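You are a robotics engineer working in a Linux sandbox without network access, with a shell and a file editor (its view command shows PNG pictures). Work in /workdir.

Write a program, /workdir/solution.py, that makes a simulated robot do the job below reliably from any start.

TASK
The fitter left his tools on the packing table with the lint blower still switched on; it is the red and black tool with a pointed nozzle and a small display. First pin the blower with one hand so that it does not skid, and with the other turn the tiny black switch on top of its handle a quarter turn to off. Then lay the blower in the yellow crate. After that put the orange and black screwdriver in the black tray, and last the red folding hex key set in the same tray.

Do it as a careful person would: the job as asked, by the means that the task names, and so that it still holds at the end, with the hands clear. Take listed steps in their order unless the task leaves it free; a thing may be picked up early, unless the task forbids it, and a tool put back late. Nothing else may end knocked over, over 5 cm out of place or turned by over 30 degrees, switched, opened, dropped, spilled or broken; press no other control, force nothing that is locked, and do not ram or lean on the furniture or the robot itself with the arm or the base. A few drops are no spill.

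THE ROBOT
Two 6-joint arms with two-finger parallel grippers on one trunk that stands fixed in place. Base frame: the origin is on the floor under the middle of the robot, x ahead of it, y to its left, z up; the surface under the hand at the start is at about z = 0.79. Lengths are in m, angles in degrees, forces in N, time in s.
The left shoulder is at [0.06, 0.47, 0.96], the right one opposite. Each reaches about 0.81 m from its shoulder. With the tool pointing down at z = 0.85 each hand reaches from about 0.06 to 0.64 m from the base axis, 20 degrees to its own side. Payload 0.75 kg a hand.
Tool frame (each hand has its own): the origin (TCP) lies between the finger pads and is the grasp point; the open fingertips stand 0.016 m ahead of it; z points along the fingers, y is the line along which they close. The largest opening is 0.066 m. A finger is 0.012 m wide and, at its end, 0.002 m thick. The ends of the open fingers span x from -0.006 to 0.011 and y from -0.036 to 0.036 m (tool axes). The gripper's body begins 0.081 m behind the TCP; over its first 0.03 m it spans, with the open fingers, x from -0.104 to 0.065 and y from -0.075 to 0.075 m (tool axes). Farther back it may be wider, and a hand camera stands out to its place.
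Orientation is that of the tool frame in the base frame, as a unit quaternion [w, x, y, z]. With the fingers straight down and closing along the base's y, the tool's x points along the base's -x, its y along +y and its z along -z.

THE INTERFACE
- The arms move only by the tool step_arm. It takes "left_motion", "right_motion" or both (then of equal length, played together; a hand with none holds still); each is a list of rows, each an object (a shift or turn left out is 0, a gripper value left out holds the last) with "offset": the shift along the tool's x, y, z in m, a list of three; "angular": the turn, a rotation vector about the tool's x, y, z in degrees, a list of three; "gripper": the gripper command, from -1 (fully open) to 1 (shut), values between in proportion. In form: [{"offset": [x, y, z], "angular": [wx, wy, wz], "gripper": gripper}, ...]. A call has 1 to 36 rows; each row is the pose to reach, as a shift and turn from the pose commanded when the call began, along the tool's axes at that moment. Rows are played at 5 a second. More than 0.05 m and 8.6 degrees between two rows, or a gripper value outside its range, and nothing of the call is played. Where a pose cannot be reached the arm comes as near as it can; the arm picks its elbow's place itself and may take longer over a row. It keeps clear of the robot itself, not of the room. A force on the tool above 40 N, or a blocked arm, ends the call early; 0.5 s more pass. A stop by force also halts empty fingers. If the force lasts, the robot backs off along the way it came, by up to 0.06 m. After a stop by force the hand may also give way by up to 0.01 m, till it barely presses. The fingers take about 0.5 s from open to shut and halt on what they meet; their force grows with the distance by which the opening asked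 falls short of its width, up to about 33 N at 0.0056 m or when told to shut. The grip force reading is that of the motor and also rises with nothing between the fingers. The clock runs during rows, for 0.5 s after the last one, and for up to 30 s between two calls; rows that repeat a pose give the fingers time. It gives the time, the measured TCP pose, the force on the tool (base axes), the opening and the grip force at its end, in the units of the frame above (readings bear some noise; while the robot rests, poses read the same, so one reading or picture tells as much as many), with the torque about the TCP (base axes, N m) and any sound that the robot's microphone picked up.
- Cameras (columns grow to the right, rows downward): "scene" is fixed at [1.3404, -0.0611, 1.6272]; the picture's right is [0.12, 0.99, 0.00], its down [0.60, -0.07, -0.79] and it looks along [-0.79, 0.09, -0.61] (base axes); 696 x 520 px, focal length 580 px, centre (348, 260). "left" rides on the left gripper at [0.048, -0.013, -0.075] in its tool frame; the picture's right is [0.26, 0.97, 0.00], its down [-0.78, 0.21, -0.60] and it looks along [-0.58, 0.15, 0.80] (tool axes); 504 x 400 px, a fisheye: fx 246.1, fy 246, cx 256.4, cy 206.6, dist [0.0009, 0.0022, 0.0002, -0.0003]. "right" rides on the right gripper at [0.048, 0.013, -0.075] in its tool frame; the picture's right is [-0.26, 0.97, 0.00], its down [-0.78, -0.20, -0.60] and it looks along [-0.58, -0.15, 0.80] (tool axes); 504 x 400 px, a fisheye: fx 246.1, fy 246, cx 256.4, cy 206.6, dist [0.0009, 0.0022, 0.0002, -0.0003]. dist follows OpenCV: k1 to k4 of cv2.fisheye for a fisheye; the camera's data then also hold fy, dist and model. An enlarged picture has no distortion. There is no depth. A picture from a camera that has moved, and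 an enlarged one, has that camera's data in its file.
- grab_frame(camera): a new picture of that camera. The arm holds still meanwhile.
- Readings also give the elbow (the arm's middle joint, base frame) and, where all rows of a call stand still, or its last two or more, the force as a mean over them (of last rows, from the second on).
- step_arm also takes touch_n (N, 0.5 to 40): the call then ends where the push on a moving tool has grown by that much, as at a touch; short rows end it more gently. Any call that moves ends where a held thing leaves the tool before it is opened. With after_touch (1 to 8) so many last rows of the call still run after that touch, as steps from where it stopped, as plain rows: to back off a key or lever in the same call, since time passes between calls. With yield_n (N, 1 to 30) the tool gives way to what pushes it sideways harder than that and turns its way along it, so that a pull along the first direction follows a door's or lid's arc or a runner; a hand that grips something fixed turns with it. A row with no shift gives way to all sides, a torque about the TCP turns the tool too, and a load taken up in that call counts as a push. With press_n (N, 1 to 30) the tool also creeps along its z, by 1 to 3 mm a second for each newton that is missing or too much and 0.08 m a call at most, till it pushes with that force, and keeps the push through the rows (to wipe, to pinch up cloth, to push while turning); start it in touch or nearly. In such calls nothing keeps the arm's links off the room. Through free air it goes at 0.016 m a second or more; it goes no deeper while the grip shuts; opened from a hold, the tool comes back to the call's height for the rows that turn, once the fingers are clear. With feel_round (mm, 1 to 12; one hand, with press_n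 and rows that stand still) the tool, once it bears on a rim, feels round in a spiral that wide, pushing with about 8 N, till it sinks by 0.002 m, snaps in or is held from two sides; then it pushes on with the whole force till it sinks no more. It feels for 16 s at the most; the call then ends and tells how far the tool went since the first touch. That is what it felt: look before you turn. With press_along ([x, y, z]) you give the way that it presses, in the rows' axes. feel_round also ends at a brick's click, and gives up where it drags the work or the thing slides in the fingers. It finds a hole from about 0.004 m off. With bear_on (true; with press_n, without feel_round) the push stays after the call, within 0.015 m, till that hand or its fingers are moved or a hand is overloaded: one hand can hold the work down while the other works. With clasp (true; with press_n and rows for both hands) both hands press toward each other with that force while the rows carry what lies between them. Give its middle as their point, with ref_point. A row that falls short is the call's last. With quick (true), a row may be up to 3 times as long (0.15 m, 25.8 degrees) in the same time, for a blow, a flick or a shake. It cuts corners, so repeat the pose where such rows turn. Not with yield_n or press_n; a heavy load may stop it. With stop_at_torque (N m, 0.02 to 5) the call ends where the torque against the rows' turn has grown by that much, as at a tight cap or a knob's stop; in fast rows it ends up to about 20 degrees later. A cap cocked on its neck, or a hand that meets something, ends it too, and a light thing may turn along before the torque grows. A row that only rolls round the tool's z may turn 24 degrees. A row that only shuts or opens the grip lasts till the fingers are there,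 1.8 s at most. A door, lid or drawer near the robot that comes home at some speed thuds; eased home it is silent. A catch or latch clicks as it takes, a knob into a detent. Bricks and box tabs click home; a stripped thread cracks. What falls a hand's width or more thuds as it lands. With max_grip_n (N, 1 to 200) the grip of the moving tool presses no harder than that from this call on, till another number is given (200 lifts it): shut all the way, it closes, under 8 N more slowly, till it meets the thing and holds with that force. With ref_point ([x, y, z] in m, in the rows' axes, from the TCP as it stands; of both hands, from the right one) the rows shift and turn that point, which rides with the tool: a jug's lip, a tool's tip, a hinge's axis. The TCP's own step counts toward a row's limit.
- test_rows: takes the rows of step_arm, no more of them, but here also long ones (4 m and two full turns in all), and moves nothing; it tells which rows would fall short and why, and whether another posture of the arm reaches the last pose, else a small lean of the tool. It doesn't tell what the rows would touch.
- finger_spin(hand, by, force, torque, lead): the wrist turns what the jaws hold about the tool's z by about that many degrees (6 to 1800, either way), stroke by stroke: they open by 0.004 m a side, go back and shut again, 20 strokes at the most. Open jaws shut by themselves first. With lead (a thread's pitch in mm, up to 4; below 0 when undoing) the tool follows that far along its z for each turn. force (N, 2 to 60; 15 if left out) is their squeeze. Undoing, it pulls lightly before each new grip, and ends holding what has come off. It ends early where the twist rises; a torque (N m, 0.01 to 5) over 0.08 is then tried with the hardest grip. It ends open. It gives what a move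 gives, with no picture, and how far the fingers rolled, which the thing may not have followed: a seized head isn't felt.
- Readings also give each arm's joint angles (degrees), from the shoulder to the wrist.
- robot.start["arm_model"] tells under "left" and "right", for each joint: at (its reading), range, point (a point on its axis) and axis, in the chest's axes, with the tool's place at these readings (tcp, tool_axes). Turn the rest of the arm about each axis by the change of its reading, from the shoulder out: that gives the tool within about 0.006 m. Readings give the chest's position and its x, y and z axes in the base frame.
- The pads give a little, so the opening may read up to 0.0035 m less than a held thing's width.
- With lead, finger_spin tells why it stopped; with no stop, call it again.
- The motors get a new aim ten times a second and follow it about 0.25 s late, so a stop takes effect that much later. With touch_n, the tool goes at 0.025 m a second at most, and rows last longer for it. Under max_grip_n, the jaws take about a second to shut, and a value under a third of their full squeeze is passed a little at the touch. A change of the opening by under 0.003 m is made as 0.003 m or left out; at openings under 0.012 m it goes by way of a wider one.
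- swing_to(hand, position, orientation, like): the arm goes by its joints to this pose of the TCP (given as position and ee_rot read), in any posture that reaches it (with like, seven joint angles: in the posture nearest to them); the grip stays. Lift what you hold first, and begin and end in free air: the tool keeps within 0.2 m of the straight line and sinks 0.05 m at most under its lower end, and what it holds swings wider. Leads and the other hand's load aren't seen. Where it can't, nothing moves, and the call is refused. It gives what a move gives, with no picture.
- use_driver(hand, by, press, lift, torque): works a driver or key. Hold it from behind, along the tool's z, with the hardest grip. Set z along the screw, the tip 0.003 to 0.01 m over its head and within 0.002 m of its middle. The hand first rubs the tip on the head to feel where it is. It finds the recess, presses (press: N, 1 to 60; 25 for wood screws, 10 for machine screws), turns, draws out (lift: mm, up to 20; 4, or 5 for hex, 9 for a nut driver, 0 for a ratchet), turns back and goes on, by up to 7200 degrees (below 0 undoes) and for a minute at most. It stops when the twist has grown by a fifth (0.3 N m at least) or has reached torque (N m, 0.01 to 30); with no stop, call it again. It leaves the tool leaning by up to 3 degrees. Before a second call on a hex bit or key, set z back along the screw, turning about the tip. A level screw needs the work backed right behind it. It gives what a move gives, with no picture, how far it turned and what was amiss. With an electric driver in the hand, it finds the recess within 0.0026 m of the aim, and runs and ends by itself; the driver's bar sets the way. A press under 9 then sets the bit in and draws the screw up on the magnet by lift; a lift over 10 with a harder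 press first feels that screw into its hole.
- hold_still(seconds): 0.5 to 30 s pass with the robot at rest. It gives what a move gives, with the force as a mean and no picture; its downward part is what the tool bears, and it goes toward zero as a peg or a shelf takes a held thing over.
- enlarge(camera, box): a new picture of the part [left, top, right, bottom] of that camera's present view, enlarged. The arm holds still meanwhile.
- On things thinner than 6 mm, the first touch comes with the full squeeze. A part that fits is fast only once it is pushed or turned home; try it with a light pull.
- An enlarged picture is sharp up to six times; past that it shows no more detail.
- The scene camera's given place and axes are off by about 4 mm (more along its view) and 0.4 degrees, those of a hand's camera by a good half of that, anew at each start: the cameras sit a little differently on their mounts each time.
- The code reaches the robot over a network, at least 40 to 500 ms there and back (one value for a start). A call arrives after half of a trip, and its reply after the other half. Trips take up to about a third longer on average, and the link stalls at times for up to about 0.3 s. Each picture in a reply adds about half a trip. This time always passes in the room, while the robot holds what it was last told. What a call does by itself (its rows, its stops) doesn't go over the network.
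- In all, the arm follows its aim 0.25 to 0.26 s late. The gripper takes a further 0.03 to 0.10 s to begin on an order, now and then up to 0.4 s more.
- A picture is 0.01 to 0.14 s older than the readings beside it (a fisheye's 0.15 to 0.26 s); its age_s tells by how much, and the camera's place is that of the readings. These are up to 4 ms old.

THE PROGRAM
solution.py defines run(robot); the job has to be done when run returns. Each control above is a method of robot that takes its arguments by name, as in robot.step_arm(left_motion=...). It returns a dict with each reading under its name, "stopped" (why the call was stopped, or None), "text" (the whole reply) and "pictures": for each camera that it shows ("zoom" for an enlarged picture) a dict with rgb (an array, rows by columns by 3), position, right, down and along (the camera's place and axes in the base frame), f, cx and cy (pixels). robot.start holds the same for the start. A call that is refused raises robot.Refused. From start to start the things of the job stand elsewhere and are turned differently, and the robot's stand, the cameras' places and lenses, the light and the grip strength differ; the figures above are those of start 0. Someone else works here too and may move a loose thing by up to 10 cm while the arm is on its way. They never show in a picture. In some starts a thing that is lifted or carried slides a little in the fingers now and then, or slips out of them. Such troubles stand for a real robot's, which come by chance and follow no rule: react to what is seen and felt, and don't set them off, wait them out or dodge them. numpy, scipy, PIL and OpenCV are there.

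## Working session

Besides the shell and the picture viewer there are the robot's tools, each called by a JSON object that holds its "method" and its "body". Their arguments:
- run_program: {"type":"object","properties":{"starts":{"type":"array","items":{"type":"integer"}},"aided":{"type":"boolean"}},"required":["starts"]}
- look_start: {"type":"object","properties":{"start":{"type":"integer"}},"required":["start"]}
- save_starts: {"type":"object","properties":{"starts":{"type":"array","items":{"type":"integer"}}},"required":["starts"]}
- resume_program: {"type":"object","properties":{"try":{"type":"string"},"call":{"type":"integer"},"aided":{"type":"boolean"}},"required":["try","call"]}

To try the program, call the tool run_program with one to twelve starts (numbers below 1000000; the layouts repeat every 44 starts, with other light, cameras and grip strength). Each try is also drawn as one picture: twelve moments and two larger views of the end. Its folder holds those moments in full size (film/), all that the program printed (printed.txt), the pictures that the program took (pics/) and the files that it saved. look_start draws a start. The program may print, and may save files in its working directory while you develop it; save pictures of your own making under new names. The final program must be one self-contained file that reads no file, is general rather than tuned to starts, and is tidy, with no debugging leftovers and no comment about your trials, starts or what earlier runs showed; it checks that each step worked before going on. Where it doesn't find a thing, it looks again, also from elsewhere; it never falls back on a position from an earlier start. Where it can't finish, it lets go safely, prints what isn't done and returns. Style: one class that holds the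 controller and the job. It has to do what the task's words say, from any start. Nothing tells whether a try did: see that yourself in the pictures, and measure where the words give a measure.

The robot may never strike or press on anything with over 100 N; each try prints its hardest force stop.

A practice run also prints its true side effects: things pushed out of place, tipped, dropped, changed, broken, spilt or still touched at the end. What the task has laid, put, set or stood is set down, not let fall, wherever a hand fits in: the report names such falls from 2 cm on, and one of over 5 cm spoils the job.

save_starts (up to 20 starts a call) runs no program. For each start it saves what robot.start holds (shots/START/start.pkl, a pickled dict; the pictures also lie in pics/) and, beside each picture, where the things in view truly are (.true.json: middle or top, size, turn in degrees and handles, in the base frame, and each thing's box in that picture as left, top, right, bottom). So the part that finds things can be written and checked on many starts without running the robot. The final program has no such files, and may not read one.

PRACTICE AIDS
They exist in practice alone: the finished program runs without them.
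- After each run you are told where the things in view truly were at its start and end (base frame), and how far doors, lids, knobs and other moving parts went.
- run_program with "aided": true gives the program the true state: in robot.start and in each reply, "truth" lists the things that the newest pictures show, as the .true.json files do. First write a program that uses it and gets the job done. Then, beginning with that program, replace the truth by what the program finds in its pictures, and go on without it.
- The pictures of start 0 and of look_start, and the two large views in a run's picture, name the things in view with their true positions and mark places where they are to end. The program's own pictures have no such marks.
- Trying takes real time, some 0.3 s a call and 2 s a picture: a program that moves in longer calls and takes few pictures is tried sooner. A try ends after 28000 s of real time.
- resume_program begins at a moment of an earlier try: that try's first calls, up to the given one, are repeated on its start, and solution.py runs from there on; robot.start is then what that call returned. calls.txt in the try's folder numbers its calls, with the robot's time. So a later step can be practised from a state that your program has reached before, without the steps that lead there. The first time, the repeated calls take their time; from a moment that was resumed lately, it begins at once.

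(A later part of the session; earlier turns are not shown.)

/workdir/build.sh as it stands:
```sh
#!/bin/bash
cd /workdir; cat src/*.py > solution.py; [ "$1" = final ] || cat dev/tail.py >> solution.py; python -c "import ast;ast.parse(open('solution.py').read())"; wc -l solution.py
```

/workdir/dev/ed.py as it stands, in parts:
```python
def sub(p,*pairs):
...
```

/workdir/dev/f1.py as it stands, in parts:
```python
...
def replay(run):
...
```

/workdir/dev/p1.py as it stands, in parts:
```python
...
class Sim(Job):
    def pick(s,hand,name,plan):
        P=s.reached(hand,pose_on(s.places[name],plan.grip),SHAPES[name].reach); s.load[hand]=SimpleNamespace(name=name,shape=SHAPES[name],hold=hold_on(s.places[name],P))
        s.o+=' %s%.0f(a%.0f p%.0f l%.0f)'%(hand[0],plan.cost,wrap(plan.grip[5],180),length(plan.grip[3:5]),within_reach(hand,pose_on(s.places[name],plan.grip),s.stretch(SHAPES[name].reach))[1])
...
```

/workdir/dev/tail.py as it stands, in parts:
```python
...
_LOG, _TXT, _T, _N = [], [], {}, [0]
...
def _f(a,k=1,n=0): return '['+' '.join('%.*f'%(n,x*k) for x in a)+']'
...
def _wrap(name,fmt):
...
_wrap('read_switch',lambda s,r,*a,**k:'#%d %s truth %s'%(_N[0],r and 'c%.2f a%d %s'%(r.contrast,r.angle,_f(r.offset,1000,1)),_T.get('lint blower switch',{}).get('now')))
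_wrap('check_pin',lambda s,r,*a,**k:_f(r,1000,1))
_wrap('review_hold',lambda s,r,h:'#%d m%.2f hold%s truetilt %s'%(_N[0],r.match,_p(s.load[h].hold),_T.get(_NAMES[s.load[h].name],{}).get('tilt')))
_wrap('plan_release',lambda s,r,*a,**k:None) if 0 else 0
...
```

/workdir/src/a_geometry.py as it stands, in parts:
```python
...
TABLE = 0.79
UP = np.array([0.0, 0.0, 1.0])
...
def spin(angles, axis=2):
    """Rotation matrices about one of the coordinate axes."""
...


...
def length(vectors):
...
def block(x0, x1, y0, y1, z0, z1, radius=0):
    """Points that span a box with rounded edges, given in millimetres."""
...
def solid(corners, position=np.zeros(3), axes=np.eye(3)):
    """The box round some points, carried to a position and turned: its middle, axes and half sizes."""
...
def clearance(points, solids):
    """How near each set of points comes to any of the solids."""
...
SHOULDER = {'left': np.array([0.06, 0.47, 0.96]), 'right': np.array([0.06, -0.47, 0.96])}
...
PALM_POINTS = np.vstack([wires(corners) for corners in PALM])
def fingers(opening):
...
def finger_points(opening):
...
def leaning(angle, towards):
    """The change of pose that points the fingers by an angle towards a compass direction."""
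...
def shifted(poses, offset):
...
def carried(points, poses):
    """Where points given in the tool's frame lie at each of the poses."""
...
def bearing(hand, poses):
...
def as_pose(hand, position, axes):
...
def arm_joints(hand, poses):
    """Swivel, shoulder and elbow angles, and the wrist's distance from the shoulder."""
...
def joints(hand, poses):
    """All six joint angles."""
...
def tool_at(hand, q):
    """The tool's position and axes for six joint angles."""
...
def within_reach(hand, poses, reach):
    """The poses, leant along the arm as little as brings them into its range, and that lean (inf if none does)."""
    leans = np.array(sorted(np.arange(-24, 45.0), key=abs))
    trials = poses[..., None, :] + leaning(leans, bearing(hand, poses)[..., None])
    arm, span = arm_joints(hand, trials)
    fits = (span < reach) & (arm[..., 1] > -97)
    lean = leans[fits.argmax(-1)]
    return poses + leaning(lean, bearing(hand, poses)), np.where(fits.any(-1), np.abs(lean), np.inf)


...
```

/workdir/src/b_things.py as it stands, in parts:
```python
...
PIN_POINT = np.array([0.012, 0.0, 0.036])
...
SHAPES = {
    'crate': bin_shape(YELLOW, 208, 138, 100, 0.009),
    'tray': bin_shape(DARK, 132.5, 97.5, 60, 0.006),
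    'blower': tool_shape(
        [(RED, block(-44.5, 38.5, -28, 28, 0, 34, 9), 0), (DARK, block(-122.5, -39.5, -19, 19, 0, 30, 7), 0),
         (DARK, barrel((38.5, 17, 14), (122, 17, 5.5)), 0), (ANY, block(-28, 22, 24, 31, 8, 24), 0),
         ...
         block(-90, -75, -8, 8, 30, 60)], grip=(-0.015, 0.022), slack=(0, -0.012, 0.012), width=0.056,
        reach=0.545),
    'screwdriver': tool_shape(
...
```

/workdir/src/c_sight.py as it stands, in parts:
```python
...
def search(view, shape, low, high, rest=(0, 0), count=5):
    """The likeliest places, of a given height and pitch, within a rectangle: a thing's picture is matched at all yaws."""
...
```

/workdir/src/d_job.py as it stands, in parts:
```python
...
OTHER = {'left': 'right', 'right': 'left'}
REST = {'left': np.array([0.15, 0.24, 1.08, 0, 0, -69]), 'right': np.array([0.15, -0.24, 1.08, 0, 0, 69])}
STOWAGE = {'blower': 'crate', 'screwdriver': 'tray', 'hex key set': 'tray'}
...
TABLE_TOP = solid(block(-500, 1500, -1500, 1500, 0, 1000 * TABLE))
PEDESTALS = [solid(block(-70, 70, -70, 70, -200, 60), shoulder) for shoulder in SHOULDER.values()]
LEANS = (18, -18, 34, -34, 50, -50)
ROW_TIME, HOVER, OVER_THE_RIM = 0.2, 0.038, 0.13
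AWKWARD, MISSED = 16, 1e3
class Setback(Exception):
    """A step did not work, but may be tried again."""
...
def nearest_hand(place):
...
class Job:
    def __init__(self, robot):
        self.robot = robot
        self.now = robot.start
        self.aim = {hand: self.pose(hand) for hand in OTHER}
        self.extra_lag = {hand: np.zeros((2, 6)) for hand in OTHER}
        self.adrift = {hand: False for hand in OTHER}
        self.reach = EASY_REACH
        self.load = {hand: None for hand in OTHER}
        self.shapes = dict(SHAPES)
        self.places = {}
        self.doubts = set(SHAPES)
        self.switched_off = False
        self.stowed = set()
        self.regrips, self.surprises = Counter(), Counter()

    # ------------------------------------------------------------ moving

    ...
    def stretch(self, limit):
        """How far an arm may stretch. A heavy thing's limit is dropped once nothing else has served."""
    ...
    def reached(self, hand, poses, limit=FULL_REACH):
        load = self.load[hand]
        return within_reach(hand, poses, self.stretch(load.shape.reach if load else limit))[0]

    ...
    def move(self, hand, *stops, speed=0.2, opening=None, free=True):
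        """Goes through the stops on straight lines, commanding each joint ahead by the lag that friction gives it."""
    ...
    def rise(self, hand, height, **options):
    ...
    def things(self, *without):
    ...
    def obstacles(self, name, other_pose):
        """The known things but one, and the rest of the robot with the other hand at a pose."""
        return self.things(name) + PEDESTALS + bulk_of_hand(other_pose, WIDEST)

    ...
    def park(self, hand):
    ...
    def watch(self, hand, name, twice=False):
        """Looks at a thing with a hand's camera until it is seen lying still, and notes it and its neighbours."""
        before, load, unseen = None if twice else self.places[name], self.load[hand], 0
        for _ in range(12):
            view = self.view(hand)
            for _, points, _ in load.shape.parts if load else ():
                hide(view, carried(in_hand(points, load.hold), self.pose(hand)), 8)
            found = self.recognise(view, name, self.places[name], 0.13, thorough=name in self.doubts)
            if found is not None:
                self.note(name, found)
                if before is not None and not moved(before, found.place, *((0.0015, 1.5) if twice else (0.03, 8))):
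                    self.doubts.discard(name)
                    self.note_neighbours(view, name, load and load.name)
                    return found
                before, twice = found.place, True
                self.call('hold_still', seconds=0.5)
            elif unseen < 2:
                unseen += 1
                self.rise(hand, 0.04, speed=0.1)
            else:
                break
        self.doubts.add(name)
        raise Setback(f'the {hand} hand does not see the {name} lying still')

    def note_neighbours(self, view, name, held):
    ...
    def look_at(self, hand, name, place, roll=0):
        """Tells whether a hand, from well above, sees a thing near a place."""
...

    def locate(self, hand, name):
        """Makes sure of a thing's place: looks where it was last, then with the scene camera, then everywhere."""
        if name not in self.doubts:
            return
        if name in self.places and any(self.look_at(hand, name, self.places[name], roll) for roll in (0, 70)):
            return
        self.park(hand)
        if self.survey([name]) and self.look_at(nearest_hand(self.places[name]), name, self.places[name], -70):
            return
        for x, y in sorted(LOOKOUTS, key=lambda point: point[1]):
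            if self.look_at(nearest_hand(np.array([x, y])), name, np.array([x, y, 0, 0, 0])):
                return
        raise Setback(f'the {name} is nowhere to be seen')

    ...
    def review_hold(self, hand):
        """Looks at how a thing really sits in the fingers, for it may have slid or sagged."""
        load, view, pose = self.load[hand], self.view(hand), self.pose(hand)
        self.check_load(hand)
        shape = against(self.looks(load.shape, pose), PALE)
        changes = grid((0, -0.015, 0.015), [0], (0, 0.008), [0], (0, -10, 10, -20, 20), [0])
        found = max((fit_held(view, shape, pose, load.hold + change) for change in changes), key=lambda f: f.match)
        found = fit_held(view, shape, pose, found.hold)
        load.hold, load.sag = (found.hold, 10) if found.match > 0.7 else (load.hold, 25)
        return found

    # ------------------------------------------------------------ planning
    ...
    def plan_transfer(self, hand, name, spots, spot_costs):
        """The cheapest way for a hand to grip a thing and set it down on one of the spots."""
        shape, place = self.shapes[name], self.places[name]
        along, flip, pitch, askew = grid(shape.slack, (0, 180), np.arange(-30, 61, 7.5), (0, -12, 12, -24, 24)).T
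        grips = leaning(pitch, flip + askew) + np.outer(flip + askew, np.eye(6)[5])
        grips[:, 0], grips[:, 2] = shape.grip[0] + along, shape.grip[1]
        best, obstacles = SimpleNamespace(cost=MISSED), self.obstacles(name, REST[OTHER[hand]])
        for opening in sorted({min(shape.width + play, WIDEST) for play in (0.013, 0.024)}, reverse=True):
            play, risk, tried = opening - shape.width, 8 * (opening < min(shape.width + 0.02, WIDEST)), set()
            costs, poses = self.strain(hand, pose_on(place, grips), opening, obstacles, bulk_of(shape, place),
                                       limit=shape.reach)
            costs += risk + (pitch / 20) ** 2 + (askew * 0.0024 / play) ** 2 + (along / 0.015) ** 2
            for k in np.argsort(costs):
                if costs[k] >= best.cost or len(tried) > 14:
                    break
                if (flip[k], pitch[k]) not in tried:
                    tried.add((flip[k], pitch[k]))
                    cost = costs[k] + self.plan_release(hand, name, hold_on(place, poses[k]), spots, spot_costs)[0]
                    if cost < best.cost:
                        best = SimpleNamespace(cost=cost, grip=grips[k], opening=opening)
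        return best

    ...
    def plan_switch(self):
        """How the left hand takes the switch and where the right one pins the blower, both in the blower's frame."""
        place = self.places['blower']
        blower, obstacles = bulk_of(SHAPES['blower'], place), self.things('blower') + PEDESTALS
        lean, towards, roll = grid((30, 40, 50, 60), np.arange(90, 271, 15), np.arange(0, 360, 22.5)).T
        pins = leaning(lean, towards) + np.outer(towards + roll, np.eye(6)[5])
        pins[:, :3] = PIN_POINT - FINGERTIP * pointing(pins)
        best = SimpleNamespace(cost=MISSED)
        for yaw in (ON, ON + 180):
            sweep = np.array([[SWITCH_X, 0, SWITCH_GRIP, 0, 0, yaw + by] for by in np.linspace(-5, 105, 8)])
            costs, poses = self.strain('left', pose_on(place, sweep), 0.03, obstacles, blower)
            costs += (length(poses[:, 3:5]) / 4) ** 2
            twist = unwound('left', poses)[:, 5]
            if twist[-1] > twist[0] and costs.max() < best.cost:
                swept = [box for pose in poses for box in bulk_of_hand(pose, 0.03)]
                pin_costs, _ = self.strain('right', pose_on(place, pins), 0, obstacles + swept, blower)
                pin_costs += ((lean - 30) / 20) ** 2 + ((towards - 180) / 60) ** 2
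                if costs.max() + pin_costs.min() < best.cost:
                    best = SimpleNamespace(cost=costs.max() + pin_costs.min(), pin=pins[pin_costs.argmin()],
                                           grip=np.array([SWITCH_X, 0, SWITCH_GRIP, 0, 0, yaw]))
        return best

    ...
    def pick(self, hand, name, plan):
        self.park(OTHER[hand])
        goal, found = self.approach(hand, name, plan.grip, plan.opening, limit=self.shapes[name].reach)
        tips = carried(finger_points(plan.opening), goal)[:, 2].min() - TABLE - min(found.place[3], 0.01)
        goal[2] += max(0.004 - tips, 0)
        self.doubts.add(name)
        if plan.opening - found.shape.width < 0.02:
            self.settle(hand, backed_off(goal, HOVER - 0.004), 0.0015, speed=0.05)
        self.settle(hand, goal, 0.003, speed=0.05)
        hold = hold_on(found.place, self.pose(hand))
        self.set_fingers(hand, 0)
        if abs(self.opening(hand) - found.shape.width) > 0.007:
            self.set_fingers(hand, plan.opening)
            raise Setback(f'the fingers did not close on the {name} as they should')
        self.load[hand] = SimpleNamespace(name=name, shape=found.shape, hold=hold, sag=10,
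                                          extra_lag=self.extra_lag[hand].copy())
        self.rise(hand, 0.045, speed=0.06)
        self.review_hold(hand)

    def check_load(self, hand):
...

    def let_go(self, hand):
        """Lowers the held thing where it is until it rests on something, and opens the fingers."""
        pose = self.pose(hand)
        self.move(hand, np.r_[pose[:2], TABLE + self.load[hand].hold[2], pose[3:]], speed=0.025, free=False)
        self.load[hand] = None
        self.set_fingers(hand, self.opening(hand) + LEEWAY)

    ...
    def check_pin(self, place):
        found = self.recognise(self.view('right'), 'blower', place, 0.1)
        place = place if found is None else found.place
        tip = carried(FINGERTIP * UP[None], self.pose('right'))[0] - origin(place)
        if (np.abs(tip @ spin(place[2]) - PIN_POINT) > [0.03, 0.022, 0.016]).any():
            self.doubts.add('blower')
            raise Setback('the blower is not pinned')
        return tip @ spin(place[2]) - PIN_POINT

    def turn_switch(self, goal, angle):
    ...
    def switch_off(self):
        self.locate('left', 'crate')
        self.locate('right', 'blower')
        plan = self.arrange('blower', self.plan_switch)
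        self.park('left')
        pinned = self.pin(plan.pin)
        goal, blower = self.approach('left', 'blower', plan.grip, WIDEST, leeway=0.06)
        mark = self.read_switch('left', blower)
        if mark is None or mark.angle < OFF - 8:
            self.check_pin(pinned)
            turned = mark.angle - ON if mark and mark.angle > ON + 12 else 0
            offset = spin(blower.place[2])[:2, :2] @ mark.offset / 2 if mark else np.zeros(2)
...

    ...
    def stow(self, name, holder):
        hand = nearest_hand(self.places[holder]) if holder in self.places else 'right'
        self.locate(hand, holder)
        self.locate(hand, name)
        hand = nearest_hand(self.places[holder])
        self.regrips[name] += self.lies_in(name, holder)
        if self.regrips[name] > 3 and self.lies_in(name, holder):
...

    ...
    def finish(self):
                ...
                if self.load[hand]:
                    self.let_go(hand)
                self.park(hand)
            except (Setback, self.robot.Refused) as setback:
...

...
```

```bash
cd /workdir/dev && cat > f4.py <<'E'
from lib import *; import re, collections
O=pickle.load(open('/workdir/runs/020_start40/probe.pkl','rb')); h='right'
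kind=lambda t:'ok' if 'every row' in t else re.sub(r'[-\d.]+','#',t)[:110]
print(collections.Counter(kind(t) for _,t in O).most_common(8))
R=[]
for p,t in O:
    q=joints(h,p); m=re.search(r'short by ([\d.]+) m',t)
    R.append((0 if 'every row' in t else 1 if 'body' in t else 2,float(m.group(1)) if m else 0,*p,*q,arm_joints(h,p)[1],clearance(carried(PALM_POINTS,p)[None],PEDESTALS)[0]))
R=np.array(R)
im=np.full((600,1500,3),255,np.uint8); col=[(0,160,0),(0,0,255),(255,0,0)]
def sc(k,x,y,xr,yr,lab):
    for r,a,b in zip(R,x,y): cv2.circle(im,(int(k*500+20+460*(a-xr[0])/(xr[1]-xr[0])),int(570-540*(b-yr[0])/(yr[1]-yr[0]))),3,col[int(r[0])],-1)
    cv2.putText(im,lab+str(xr)+str(yr),(k*500+10,15),0,.45,(0,0,0))
sc(0,R[:,2],R[:,3],(.14,.28),(-.65,0),'x,y'); sc(1,R[:,9],R[:,10],(-130,-30),(90,175),'sh,el'); sc(2,R[:,14],R[:,15],(.05,.35),(-.06,.14),'span,clear')
cv2.imwrite('m.png',im)
p=np.array([.234,-.450,.810,1,-6,13.]); print(joints(h,p),arm_joints(h,p)[1],clearance(carried(PALM_POINTS,p)[None],PEDESTALS))
E
python f4.py
```

```text
[("right hand would fall short: row # (row #: the arm would meet the robot's body; short by # m and # degrees; no", 247), ('ok', 163), ('right hand would fall short: row # (row #: joint # at its end (# is at the shoulder); short by # m and # degre', 10)]
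[  6.158 -90.039 149.103   0.832  24.865  -7.579] 0.16149407667971732 [0.025]
```

View /workdir/dev/m.png

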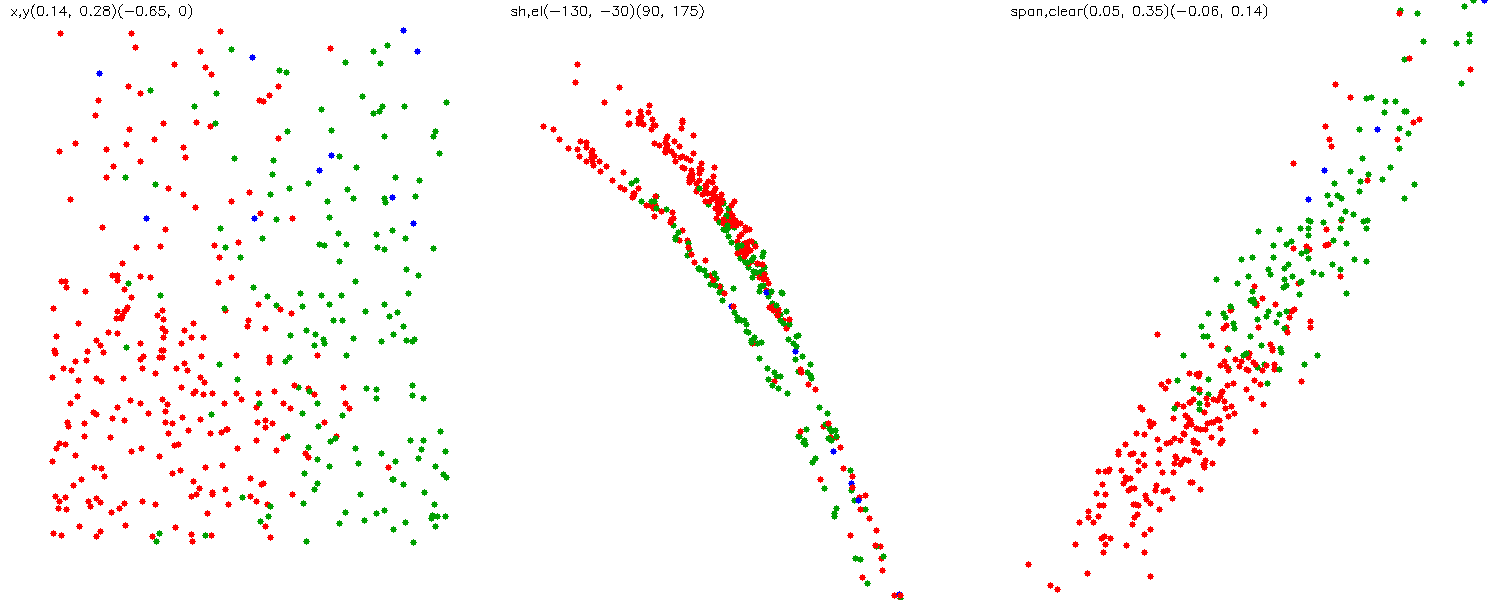

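```bash
cd /workdir/dev && cat > f5.py <<'E'
from lib import *; import re
O=[(p,t) for p,t in pickle.load(open('/workdir/runs/020_start40/probe.pkl','rb')) if 'at its end' not in t]; h='right'
P=np.array([p for p,_ in O]); bad=np.array(['body' in t for _,t in O])
C=carried(np.vstack([PALM_POINTS,finger_points(.066)]),P); res=[]
for X in range(120,200,5):
  for Z in range(860,980,10):
    for Z0 in (600,860,880):
      if Z0>=Z: continue
      g=clearance(C,[solid(block(-200,X,-700,700,Z0,Z))]+PEDESTALS)
      for th in (0,.005,.01,.015,.02,.03): res.append((((g<th)!=bad).sum(),X,Z,Z0,th,round(g[bad].max(),3),round(g[~bad].min(),3)))
for r in sorted(res)[:8]: print(r)
_,X,Z,Z0,th,_,_=sorted(res)[0]
g=clearance(C,[solid(block(-200,X,-700,700,Z0,Z))]+PEDESTALS)
for k in np.argsort(-g*bad)[:8]: print(P[k],round(g[k],3),joints(h,P[k]).round(),re.search(r'short by ([\d.]+) m',O[k][1]).group(1))
p=np.array([.234,-.450,.810,1,-6,13.]); print(clearance(carried(PALM_POINTS,p)[None],[solid(block(-200,X,-700,700,Z0,Z))]))
E
python f5.py
```

```text
(np.int64(32), 165, 860, 600, 0.005, np.float64(0.011), np.float64(-0.022))
(np.int64(32), 170, 860, 600, 0, np.float64(0.006), np.float64(-0.024))
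(np.int64(34), 175, 860, 600, 0, np.float64(0.001), np.float64(-0.027))
(np.int64(38), 160, 860, 600, 0.005, np.float64(0.016), np.float64(-0.022))
(np.int64(38), 165, 860, 600, 0, np.float64(0.011), np.float64(-0.022))
(np.int64(39), 160, 860, 600, 0.01, np.float64(0.016), np.float64(-0.022))
(np.int64(39), 165, 870, 600, 0, np.float64(0.011), np.float64(-0.029))
(np.int64(39), 170, 860, 600, 0.005, np.float64(0.006), np.float64(-0.024))
[  0.189  -0.531   0.812 -15.346  17.038  -3.419] 0.011 [ -3. -81. 143. -22.  46.  19.] 0.013
[ 0.24  -0.456  0.812 14.123 -1.482 84.724] 0.01 [ -11.  -85.  145.   26.   34. -118.] 0.005
[   0.214   -0.546    0.812   -1.193   15.383 -107.267] 0.006 [-19. -78. 137.  -9.  46.  95.] 0.012
[ 0.19  -0.141  0.808 11.082  8.764  7.49 ] 0.006 [ 61. -63. 113.  22.  36.  36.] 0.013
[  0.177  -0.077   0.808 -13.856  15.842 176.11 ] 0.005 [  69.  -42.   77.   10.   74. -112.] 0.066
[  0.223  -0.227   0.808  12.25   -4.042 150.38 ] 0.005 [  53.  -74.  131.   11.   21. -107.] 0.009
[ 0.197 -0.582  0.808 -8.383 17.306 22.814] 0.005 [-23. -77. 138. -21.  44. -29.] 0.018
[  0.215  -0.359   0.808 -15.914  12.156 120.065] 0.005 [ 40. -71. 129.  -5.  52. -76.] 0.01
[0.018]
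```

```bash
cd /workdir/dev && cat >> f5.py <<'E'
print('---')
G1={(X,Z):clearance(C,[solid(block(-200,X,-700,700,600,Z))]) for X in range(150,215,5) for Z in range(800,880,10)}
G2={(a,b,t):clearance(C,[solid(block(-a,a,-b,b,-200,t),SHOULDER[h])]) for a in range(60,120,5) for b in (40,55,70,85) for t in (-60,-30,0,30,60)}
res=sorted((((np.minimum(g1,g2)<0)!=bad).sum(),k1,k2) for k1,g1 in G1.items() for k2,g2 in G2.items())
for r in res[:8]: print(r)
_,k1,k2=res[0]; g=np.minimum(G1[k1],G2[k2]); print(np.sort(g[bad])[-8:],np.sort(g[~bad])[:8])
from f1 import replay
for e,h,Cq,q,sure,hind in replay('015_start40'):
    if e['n'] in(116,132,148,164):
        p=as_pose(h,*tool_at(h,Cq[-1])); c=carried(np.vstack([PALM_POINTS,finger_points(.056)]),p)[None]
        print(e['n'],hind,p,Cq[-1].round(),clearance(c,[solid(block(-200,k1[0],-700,700,600,k1[1]))]),clearance(c,[solid(block(-k2[0],k2[0],-k2[1],k2[1],-200,k2[2]),SHOULDER[h])]))
E
python f5.py | sed -n '/---/,$p'
```

```text
---
(np.int64(15), (175, 840), (90, 55, 0))
(np.int64(15), (175, 840), (90, 55, 30))
(np.int64(15), (175, 840), (90, 55, 60))
(np.int64(16), (175, 840), (85, 40, 0))
(np.int64(16), (175, 840), (85, 40, 30))
(np.int64(16), (175, 840), (85, 40, 60))
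(np.int64(16), (175, 840), (85, 55, 0))
(np.int64(16), (175, 840), (85, 55, 30))
[-0.001 -0.001 -0.     0.     0.001  0.006  0.009  0.011] [-0.012 -0.009 -0.008 -0.007 -0.003 -0.003 -0.003 -0.002]
116 True [ 0.234 -0.45   0.808  0.838 -7.848 13.271] [  7. -90. 150.  -0.  22.  -7.] [0.023] [0.002]
132 True [ 0.237 -0.45   0.811  0.244 -7.313 13.192] [  7. -90. 149.  -2.  24.  -4.] [0.027] [0.006]
148 True [ 0.235 -0.452  0.808  1.645 -7.94  13.243] [  5. -90. 150.   3.  22. -11.] [0.024] [0.003]
164 False [ 0.236 -0.449  0.809  1.621 -6.269 13.107] [  6. -90. 149.   2.  24. -10.] [0.027] [0.006]
```

```bash
cd /workdir/dev && python - <<'E'
from ed import *
sub('src/a_geometry.py',
("""    leans = np.array(sorted(np.arange(-24, 45.0), key=abs))
    trials = poses[..., None, :] + leaning(leans, bearing(hand, poses)[..., None])
    arm, span = arm_joints(hand, trials)
    fits = (span < reach) & (arm[..., 1] > -97)
    lean = leans[fits.argmax(-1)]
    return poses + leaning(lean, bearing(hand, poses)), np.where(fits.any(-1), np.abs(lean), np.inf)
""","""    leans = np.arange(-24, 45.0)
    arm, span = arm_joints(hand, poses[..., None, :] + leaning(leans, bearing(hand, poses)[..., None]))
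    room = np.minimum(reach - span, 0.003 * (arm[..., 1] + 97))
    spare = np.minimum(room / (np.abs(np.gradient(room, axis=-1)) + 1e-9), 1)
    needed = np.where(room > 0, np.maximum(np.abs(leans) - spare, 0), np.inf)
    lean = np.nan_to_num(needed.min(-1), posinf=0) * np.sign(leans[needed.argmin(-1)])
    return poses + leaning(lean, bearing(hand, poses)), needed.min(-1)
"""))
sub('src/b_things.py',("reach=0.545","reach=0.538"))
sub('src/d_job.py',
("""PEDESTALS = [solid(block(-70, 70, -70, 70, -200, 60), shoulder) for shoulder in SHOULDER.values()]
""","""TRUNK = [solid(block(-200, 178, -700, 700, 600, 842)),
         *(solid(block(-95, 95, -65, 65, -200, 60), shoulder) for shoulder in SHOULDER.values())]
"""),
("self.things(name) + PEDESTALS +","self.things(name) + TRUNK +"),
("self.things('blower') + PEDESTALS","self.things('blower') + TRUNK"),
("""        self.regrips, self.surprises = Counter(), Counter()
""","""        self.regrips, self.surprises = Counter(), Counter()
        self.failed_grips = {name: [] for name in STOWAGE}
"""),
("self.stretch(load.shape.reach if load else limit))[0]","self.stretch(load.shape.reach + 0.008 if load else limit))[0]"),
('''        """The cheapest way for a hand to grip a thing and set it down on one of the spots."""
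        shape, place = self.shapes[name], self.places[name]
''','''        """The cheapest way for a hand to grip a thing and set it down on one of the spots. Each grip that has
        failed counts against its like, and keeps the arm more bent."""
        shape, place, failed = self.shapes[name], self.places[name], self.failed_grips[name]
'''),
("""        best, obstacles = SimpleNamespace(cost=MISSED), self.obstacles(name, REST[OTHER[hand]])
        for opening""","""        bias = (pitch / 20) ** 2 + (along / 0.015) ** 2 + sum(4 * (length(grips - grip) < 10) for grip in failed)
        limit = shape.reach - 0.015 * len(failed)
        best, obstacles = SimpleNamespace(cost=MISSED), self.obstacles(name, REST[OTHER[hand]])
        for opening"""),
("""                                       limit=shape.reach)
            costs += risk + (pitch / 20) ** 2 + (askew * 0.0024 / play) ** 2 + (along / 0.015) ** 2
""","""                                       bias=bias + risk + (askew * 0.0024 / play) ** 2, limit=limit)
"""),
("grip=grips[k], opening=opening)","grip=grips[k], opening=opening, limit=limit)"),
("limit=self.shapes[name].reach)\n        tips","limit=plan.limit)\n        tips"),
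("""        self.doubts.add(name)
        if plan.opening""","""        self.doubts.add(name)
        self.failed_grips[name].append(plan.grip)
        if plan.opening"""),
("""        self.rise(hand, 0.045, speed=0.06)
        self.review_hold(hand)
""","""        if not self.move(hand, shifted(self.pose(hand), 0.045 * UP), speed=0.06):
            self.let_go(hand, goal[2])
            raise Setback(f'the {hand} arm did not lift the {name}')
        self.failed_grips[name].clear()
        self.review_hold(hand)
"""),
('''    def let_go(self, hand):
        """Lowers the held thing where it is until it rests on something, and opens the fingers."""
        pose = self.pose(hand)
        self.move(hand, np.r_[pose[:2], TABLE + self.load[hand].hold[2], pose[3:]], speed=0.025, free=False)
''','''    def let_go(self, hand, height):
        """Lowers the hand where it is, to a height or until its load rests on something, and opens the fingers."""
        pose = self.pose(hand)
        self.move(hand, np.r_[pose[:2], height, pose[3:]], speed=0.025, free=False)
'''),
("self.let_go(hand)\n                self.park","self.let_go(hand, TABLE + self.load[hand].hold[2])\n                self.park"),
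("""        return tip @ spin(place[2]) - PIN_POINT
""",""),
("""else (load.hold, 25)
        return found
""","""else (load.hold, 25)
"""),
("""        hand = nearest_hand(self.places[holder]) if holder in self.places else 'right'
        self.locate(hand, holder)
        self.locate(hand, name)
        hand = nearest_hand(self.places[holder])
""","""        self.locate(holder)
        hand = nearest_hand(self.places[holder])
        self.locate(name, hand)
"""),
("""    def locate(self, hand, name):""","""    def locate(self, name, hand=None):"""),
("""        if name in self.places and any(self.look_at(hand, name, self.places[name], roll) for roll in (0, 70)):
            return
        self.park(hand)
""","""        if name in self.places:
            hand = hand or nearest_hand(self.places[name])
            if any(self.look_at(hand, name, self.places[name], roll) for roll in (0, 70)):
                return
        for hand in OTHER:
            self.park(hand)
"""),
("""        self.locate('left', 'crate')
        self.locate('right', 'blower')
""","""        self.locate('crate')
        self.locate('blower', 'right')
"""))
sub('dev/tail.py',
("_wrap('check_pin',lambda s,r,*a,**k:_f(r,1000,1))\n",""),
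("'#%d m%.2f hold%s truetilt %s'%(_N[0],r.match,","'#%d sag%d hold%s truetilt %s'%(_N[0],s.load[h].sag,"))
sub('dev/p1.py',("plan.grip),SHAPES[name].reach);","plan.grip),plan.limit);"))
E
cd .. && ./build.sh && cd dev && (python p1.py 0 22 > p1a.txt & python p1.py 22 44 > p1b.txt; wait); cat p1a.txt p1b.txt | cut -c1-130
```

```text
1375 solution.py
 0  sw5 | l0(a0 p0 l0)g41 | r7(a0 p8 l0)g19 | r17(a24 p38 l9)g79g79 r2(a0 p8 l0)g17 7s
 1  sw7 | l0(a0 p8 l0)g41 | r14(a0 p8 l0)g14 | r10(a0 p30 l1)g10 3s
 2  sw8 | l6(a0 p22 l0)g41 | r7(a0 p8 l0)g20 | r6(a0 p15 l4)g15 3s
 3  r3(a0 p0 l3)g91g91 sw3 | l0(a0 p8 l0)g41 | r8(a0 p0 l0)g18 | r6(a0 p15 l0)g19 5s
 4  sw3 | l6(a0 p15 l8)g39 | r7(a0 p0 l0)g18 | r3(a0 p15 l0)g14 3s
 5  sw2 | l1(a0 p8 l3)g37 | r10(a0 p8 l0)g14 | r8(a0 p30 l4)g38g38 r1(a0 p8 l0)g17 5s
 6  r2(a0 p0 l0)g151g151 sw2 | l0(a0 p8 l0)g41 | r7(a0 p0 l0)g18 | r5(a0 p8 l0)g20 4s
 7  sw4 | l2(a0 p15 l0)g39 | r7(a0 p8 l0)g20 | r4(a0 p8 l0)g17 4s
 8  r3(a0 p0 l0)g137g137 sw3 | l0(a0 p8 l0)g41 | r7(a0 p8 l0)g19 | r3(a0 p15 l0)g18 4s
 9  sw3 | l4(a0 p22 l3)g40 | r8(a0 p0 l0)g16 | r14(a0 p30 l3)g11 2s
10  sw13 | l0(a0 p0 l0)g41 | r8(a0 p8 l0)g20 | r6(a0 p8 l0)g13 3s
11  r5(a0 p8 l1)g144g144 sw3 | l2(a0 p8 l5)g37 | r7(a0 p8 l0)g19 | r10(a0 p30 l2)g13 4s
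12  r4(a0 p15 l4)g103g103 sw3 | l0(a0 p8 l0)g41 | r7(a0 p8 l0)g20 | r8(a0 p15 l0)g11 3s
13  r5(a0 p15 l1)g50g50 sw4 | l3(a0 p15 l0)g41 | r7(a0 p8 l0)g19 | r2(a0 p8 l0)g17 4s
14  sw1 | l0(a0 p0 l0)g41 | r7(a0 p8 l0)g19 | r8(a0 p8 l3)g16 4s
15  r1(a0 p0 l0)g107g107 sw2 | l0(a0 p8 l0)g41 | r8(a0 p8 l0)g19 | r8(a0 p22 l0)g18 5s
16  sw2 | l0(a0 p0 l0)g41 | r7(a0 p8 l0)g20 | r11(a0 p30 l4)g12 3s
17  r3(a0 p0 l0)g58g58 sw3 | l1(a0 p8 l1)g41 | r7(a0 p8 l0)g19 | r1(a0 p8 l0)g17 5s
18  sw3 | l2(a0 p15 l0)g37 | r9(a0 p0 l0)g18 | r5(a0 p0 l0)g10 4s
19  l1(a0 p0 l0)g82g82 sw1 | l0(a0 p0 l0)g41 | r8(a0 p0 l0)g18 | l6(a0 p22 l0)g45g45 r7(a0 p15 l0)g19 7s
20  r6(a0 p8 l0)g56g56 sw4 | l4(a0 p15 l2)g41 | r9(a0 p0 l0)g18 | r11(a0 p22 l6)g16 4s
21  sw3 | l4(a0 p15 l6)g38 | r7(a0 p8 l0)g20 | r6(a0 p15 l0)g19 3s
22  r2(a0 p15 l0)g1000g1000 sw5 | l0(a0 p8 l0)g41 | r7(a0 p8 l0)g19 | r7(a0 p8 l8)g19 5s
23  r2(a0 p15 l0)g1000g1000 sw3 | l0(a0 p0 l0)g41 | r9(a0 p0 l0)g18 | r17(a24 p38 l10)g1000g1000 r8(a0 p15 l0)g11 8s
24  sw8 | l8(a0 p30 l6)g44 | r7(a0 p8 l0)g20 | r9(a0 p15 l5)g20 3s
25  sw1 | l0(a0 p0 l0)g41 | r7(a0 p0 l0)g18 | r7(a0 p22 l0)g16 3s
26  sw2 | l0(a0 p0 l0)g41 | r7(a0 p8 l0)g19 | r8(a0 p38 l5)g78g78 r1(a0 p8 l0)g17 6s
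27  r5(a0 p0 l0)g98g98 sw4 | l2(a0 p15 l1)g41 | r9(a0 p8 l0)g14 | r1(a0 p8 l0)g17 5s
28  sw2 | l0(a0 p0 l0)g41 | r9(a0 p8 l0)g14 | r8(a0 p38 l6)g116g116 r1(a0 p8 l0)g17 6s
29  sw2 | l4(a0 p22 l1)g40 | r7(a0 p8 l0)g19 | r3(a0 p8 l0)g17 3s
30  r1(a0 p0 l0)g151g151 sw2 | l0(a0 p8 l0)g42 | r10(a0 p0 l0)g18 | r7(a0 p22 l0)g16 5s
31  sw1 | l1(a0 p8 l2)g39 | r7(a0 p8 l0)g20 | r4(a0 p15 l0)g18 3s
32  sw1 | l0(a0 p0 l0)g41 | r7(a0 p8 l0)g19 | r9(a0 p30 l5)g43g43 r3(a0 p0 l0)g15 6s
33  sw14 | l10(a0 p30 l5)g41 | r8(a0 p0 l0)g18 | r8(a0 p15 l0)g18 4s
34  sw2 | l1(a0 p8 l4)g41 | r7(a0 p8 l0)g20 | r7(a0 p15 l0)g19 3s
35  sw4 | l8(a0 p30 l6)g41 | r7(a0 p0 l0)g18 | r8(a0 p15 l0)g19 4s
36  sw4 | l7(a0 p22 l4)g41 | r8(a0 p8 l0)g19 | r5(a0 p15 l0)g19 3s
37  sw4 | l1(a0 p8 l3)g37 | r7(a0 p0 l0)g18 | r11(a-12 p15 l9)g17 4s
38  sw9 | l7(a0 p30 l1)g44 | r7(a0 p8 l0)g20 | r9(a0 p30 l0)g14 3s
39  r2(a0 p8 l1)g1000g1000 sw4 | l0(a0 p0 l0)g41 | r8(a0 p8 l0)g19 | r24(a24 p38 l13)g97g97 r5(a0 p8 l0)g16 8s
40  r2(a0 p0 l0)g93g93 sw2 | l0(a0 p8 l0)g41 | r8(a0 p8 l0)g17 | r5(a0 p0 l0)g10 4s
41  r4(a0 p0 l0)g40g40 sw3 | l1(a0 p8 l1)g41 | r7(a0 p0 l0)g18 | r3(a0 p15 l0)g14 5s
42  sw1 | l0(a0 p0 l0)g41 | r8(a0 p8 l0)g19 | l13(a12 p38 l8)g48g48 r4(a0 p0 l0)g15 5s
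43  r2(a0 p0 l0)g1000g1000 sw2 | l0(a0 p8 l0)g41 | r7(a0 p0 l0)g18 | r4(a0 p15 l0)g18 5s
```

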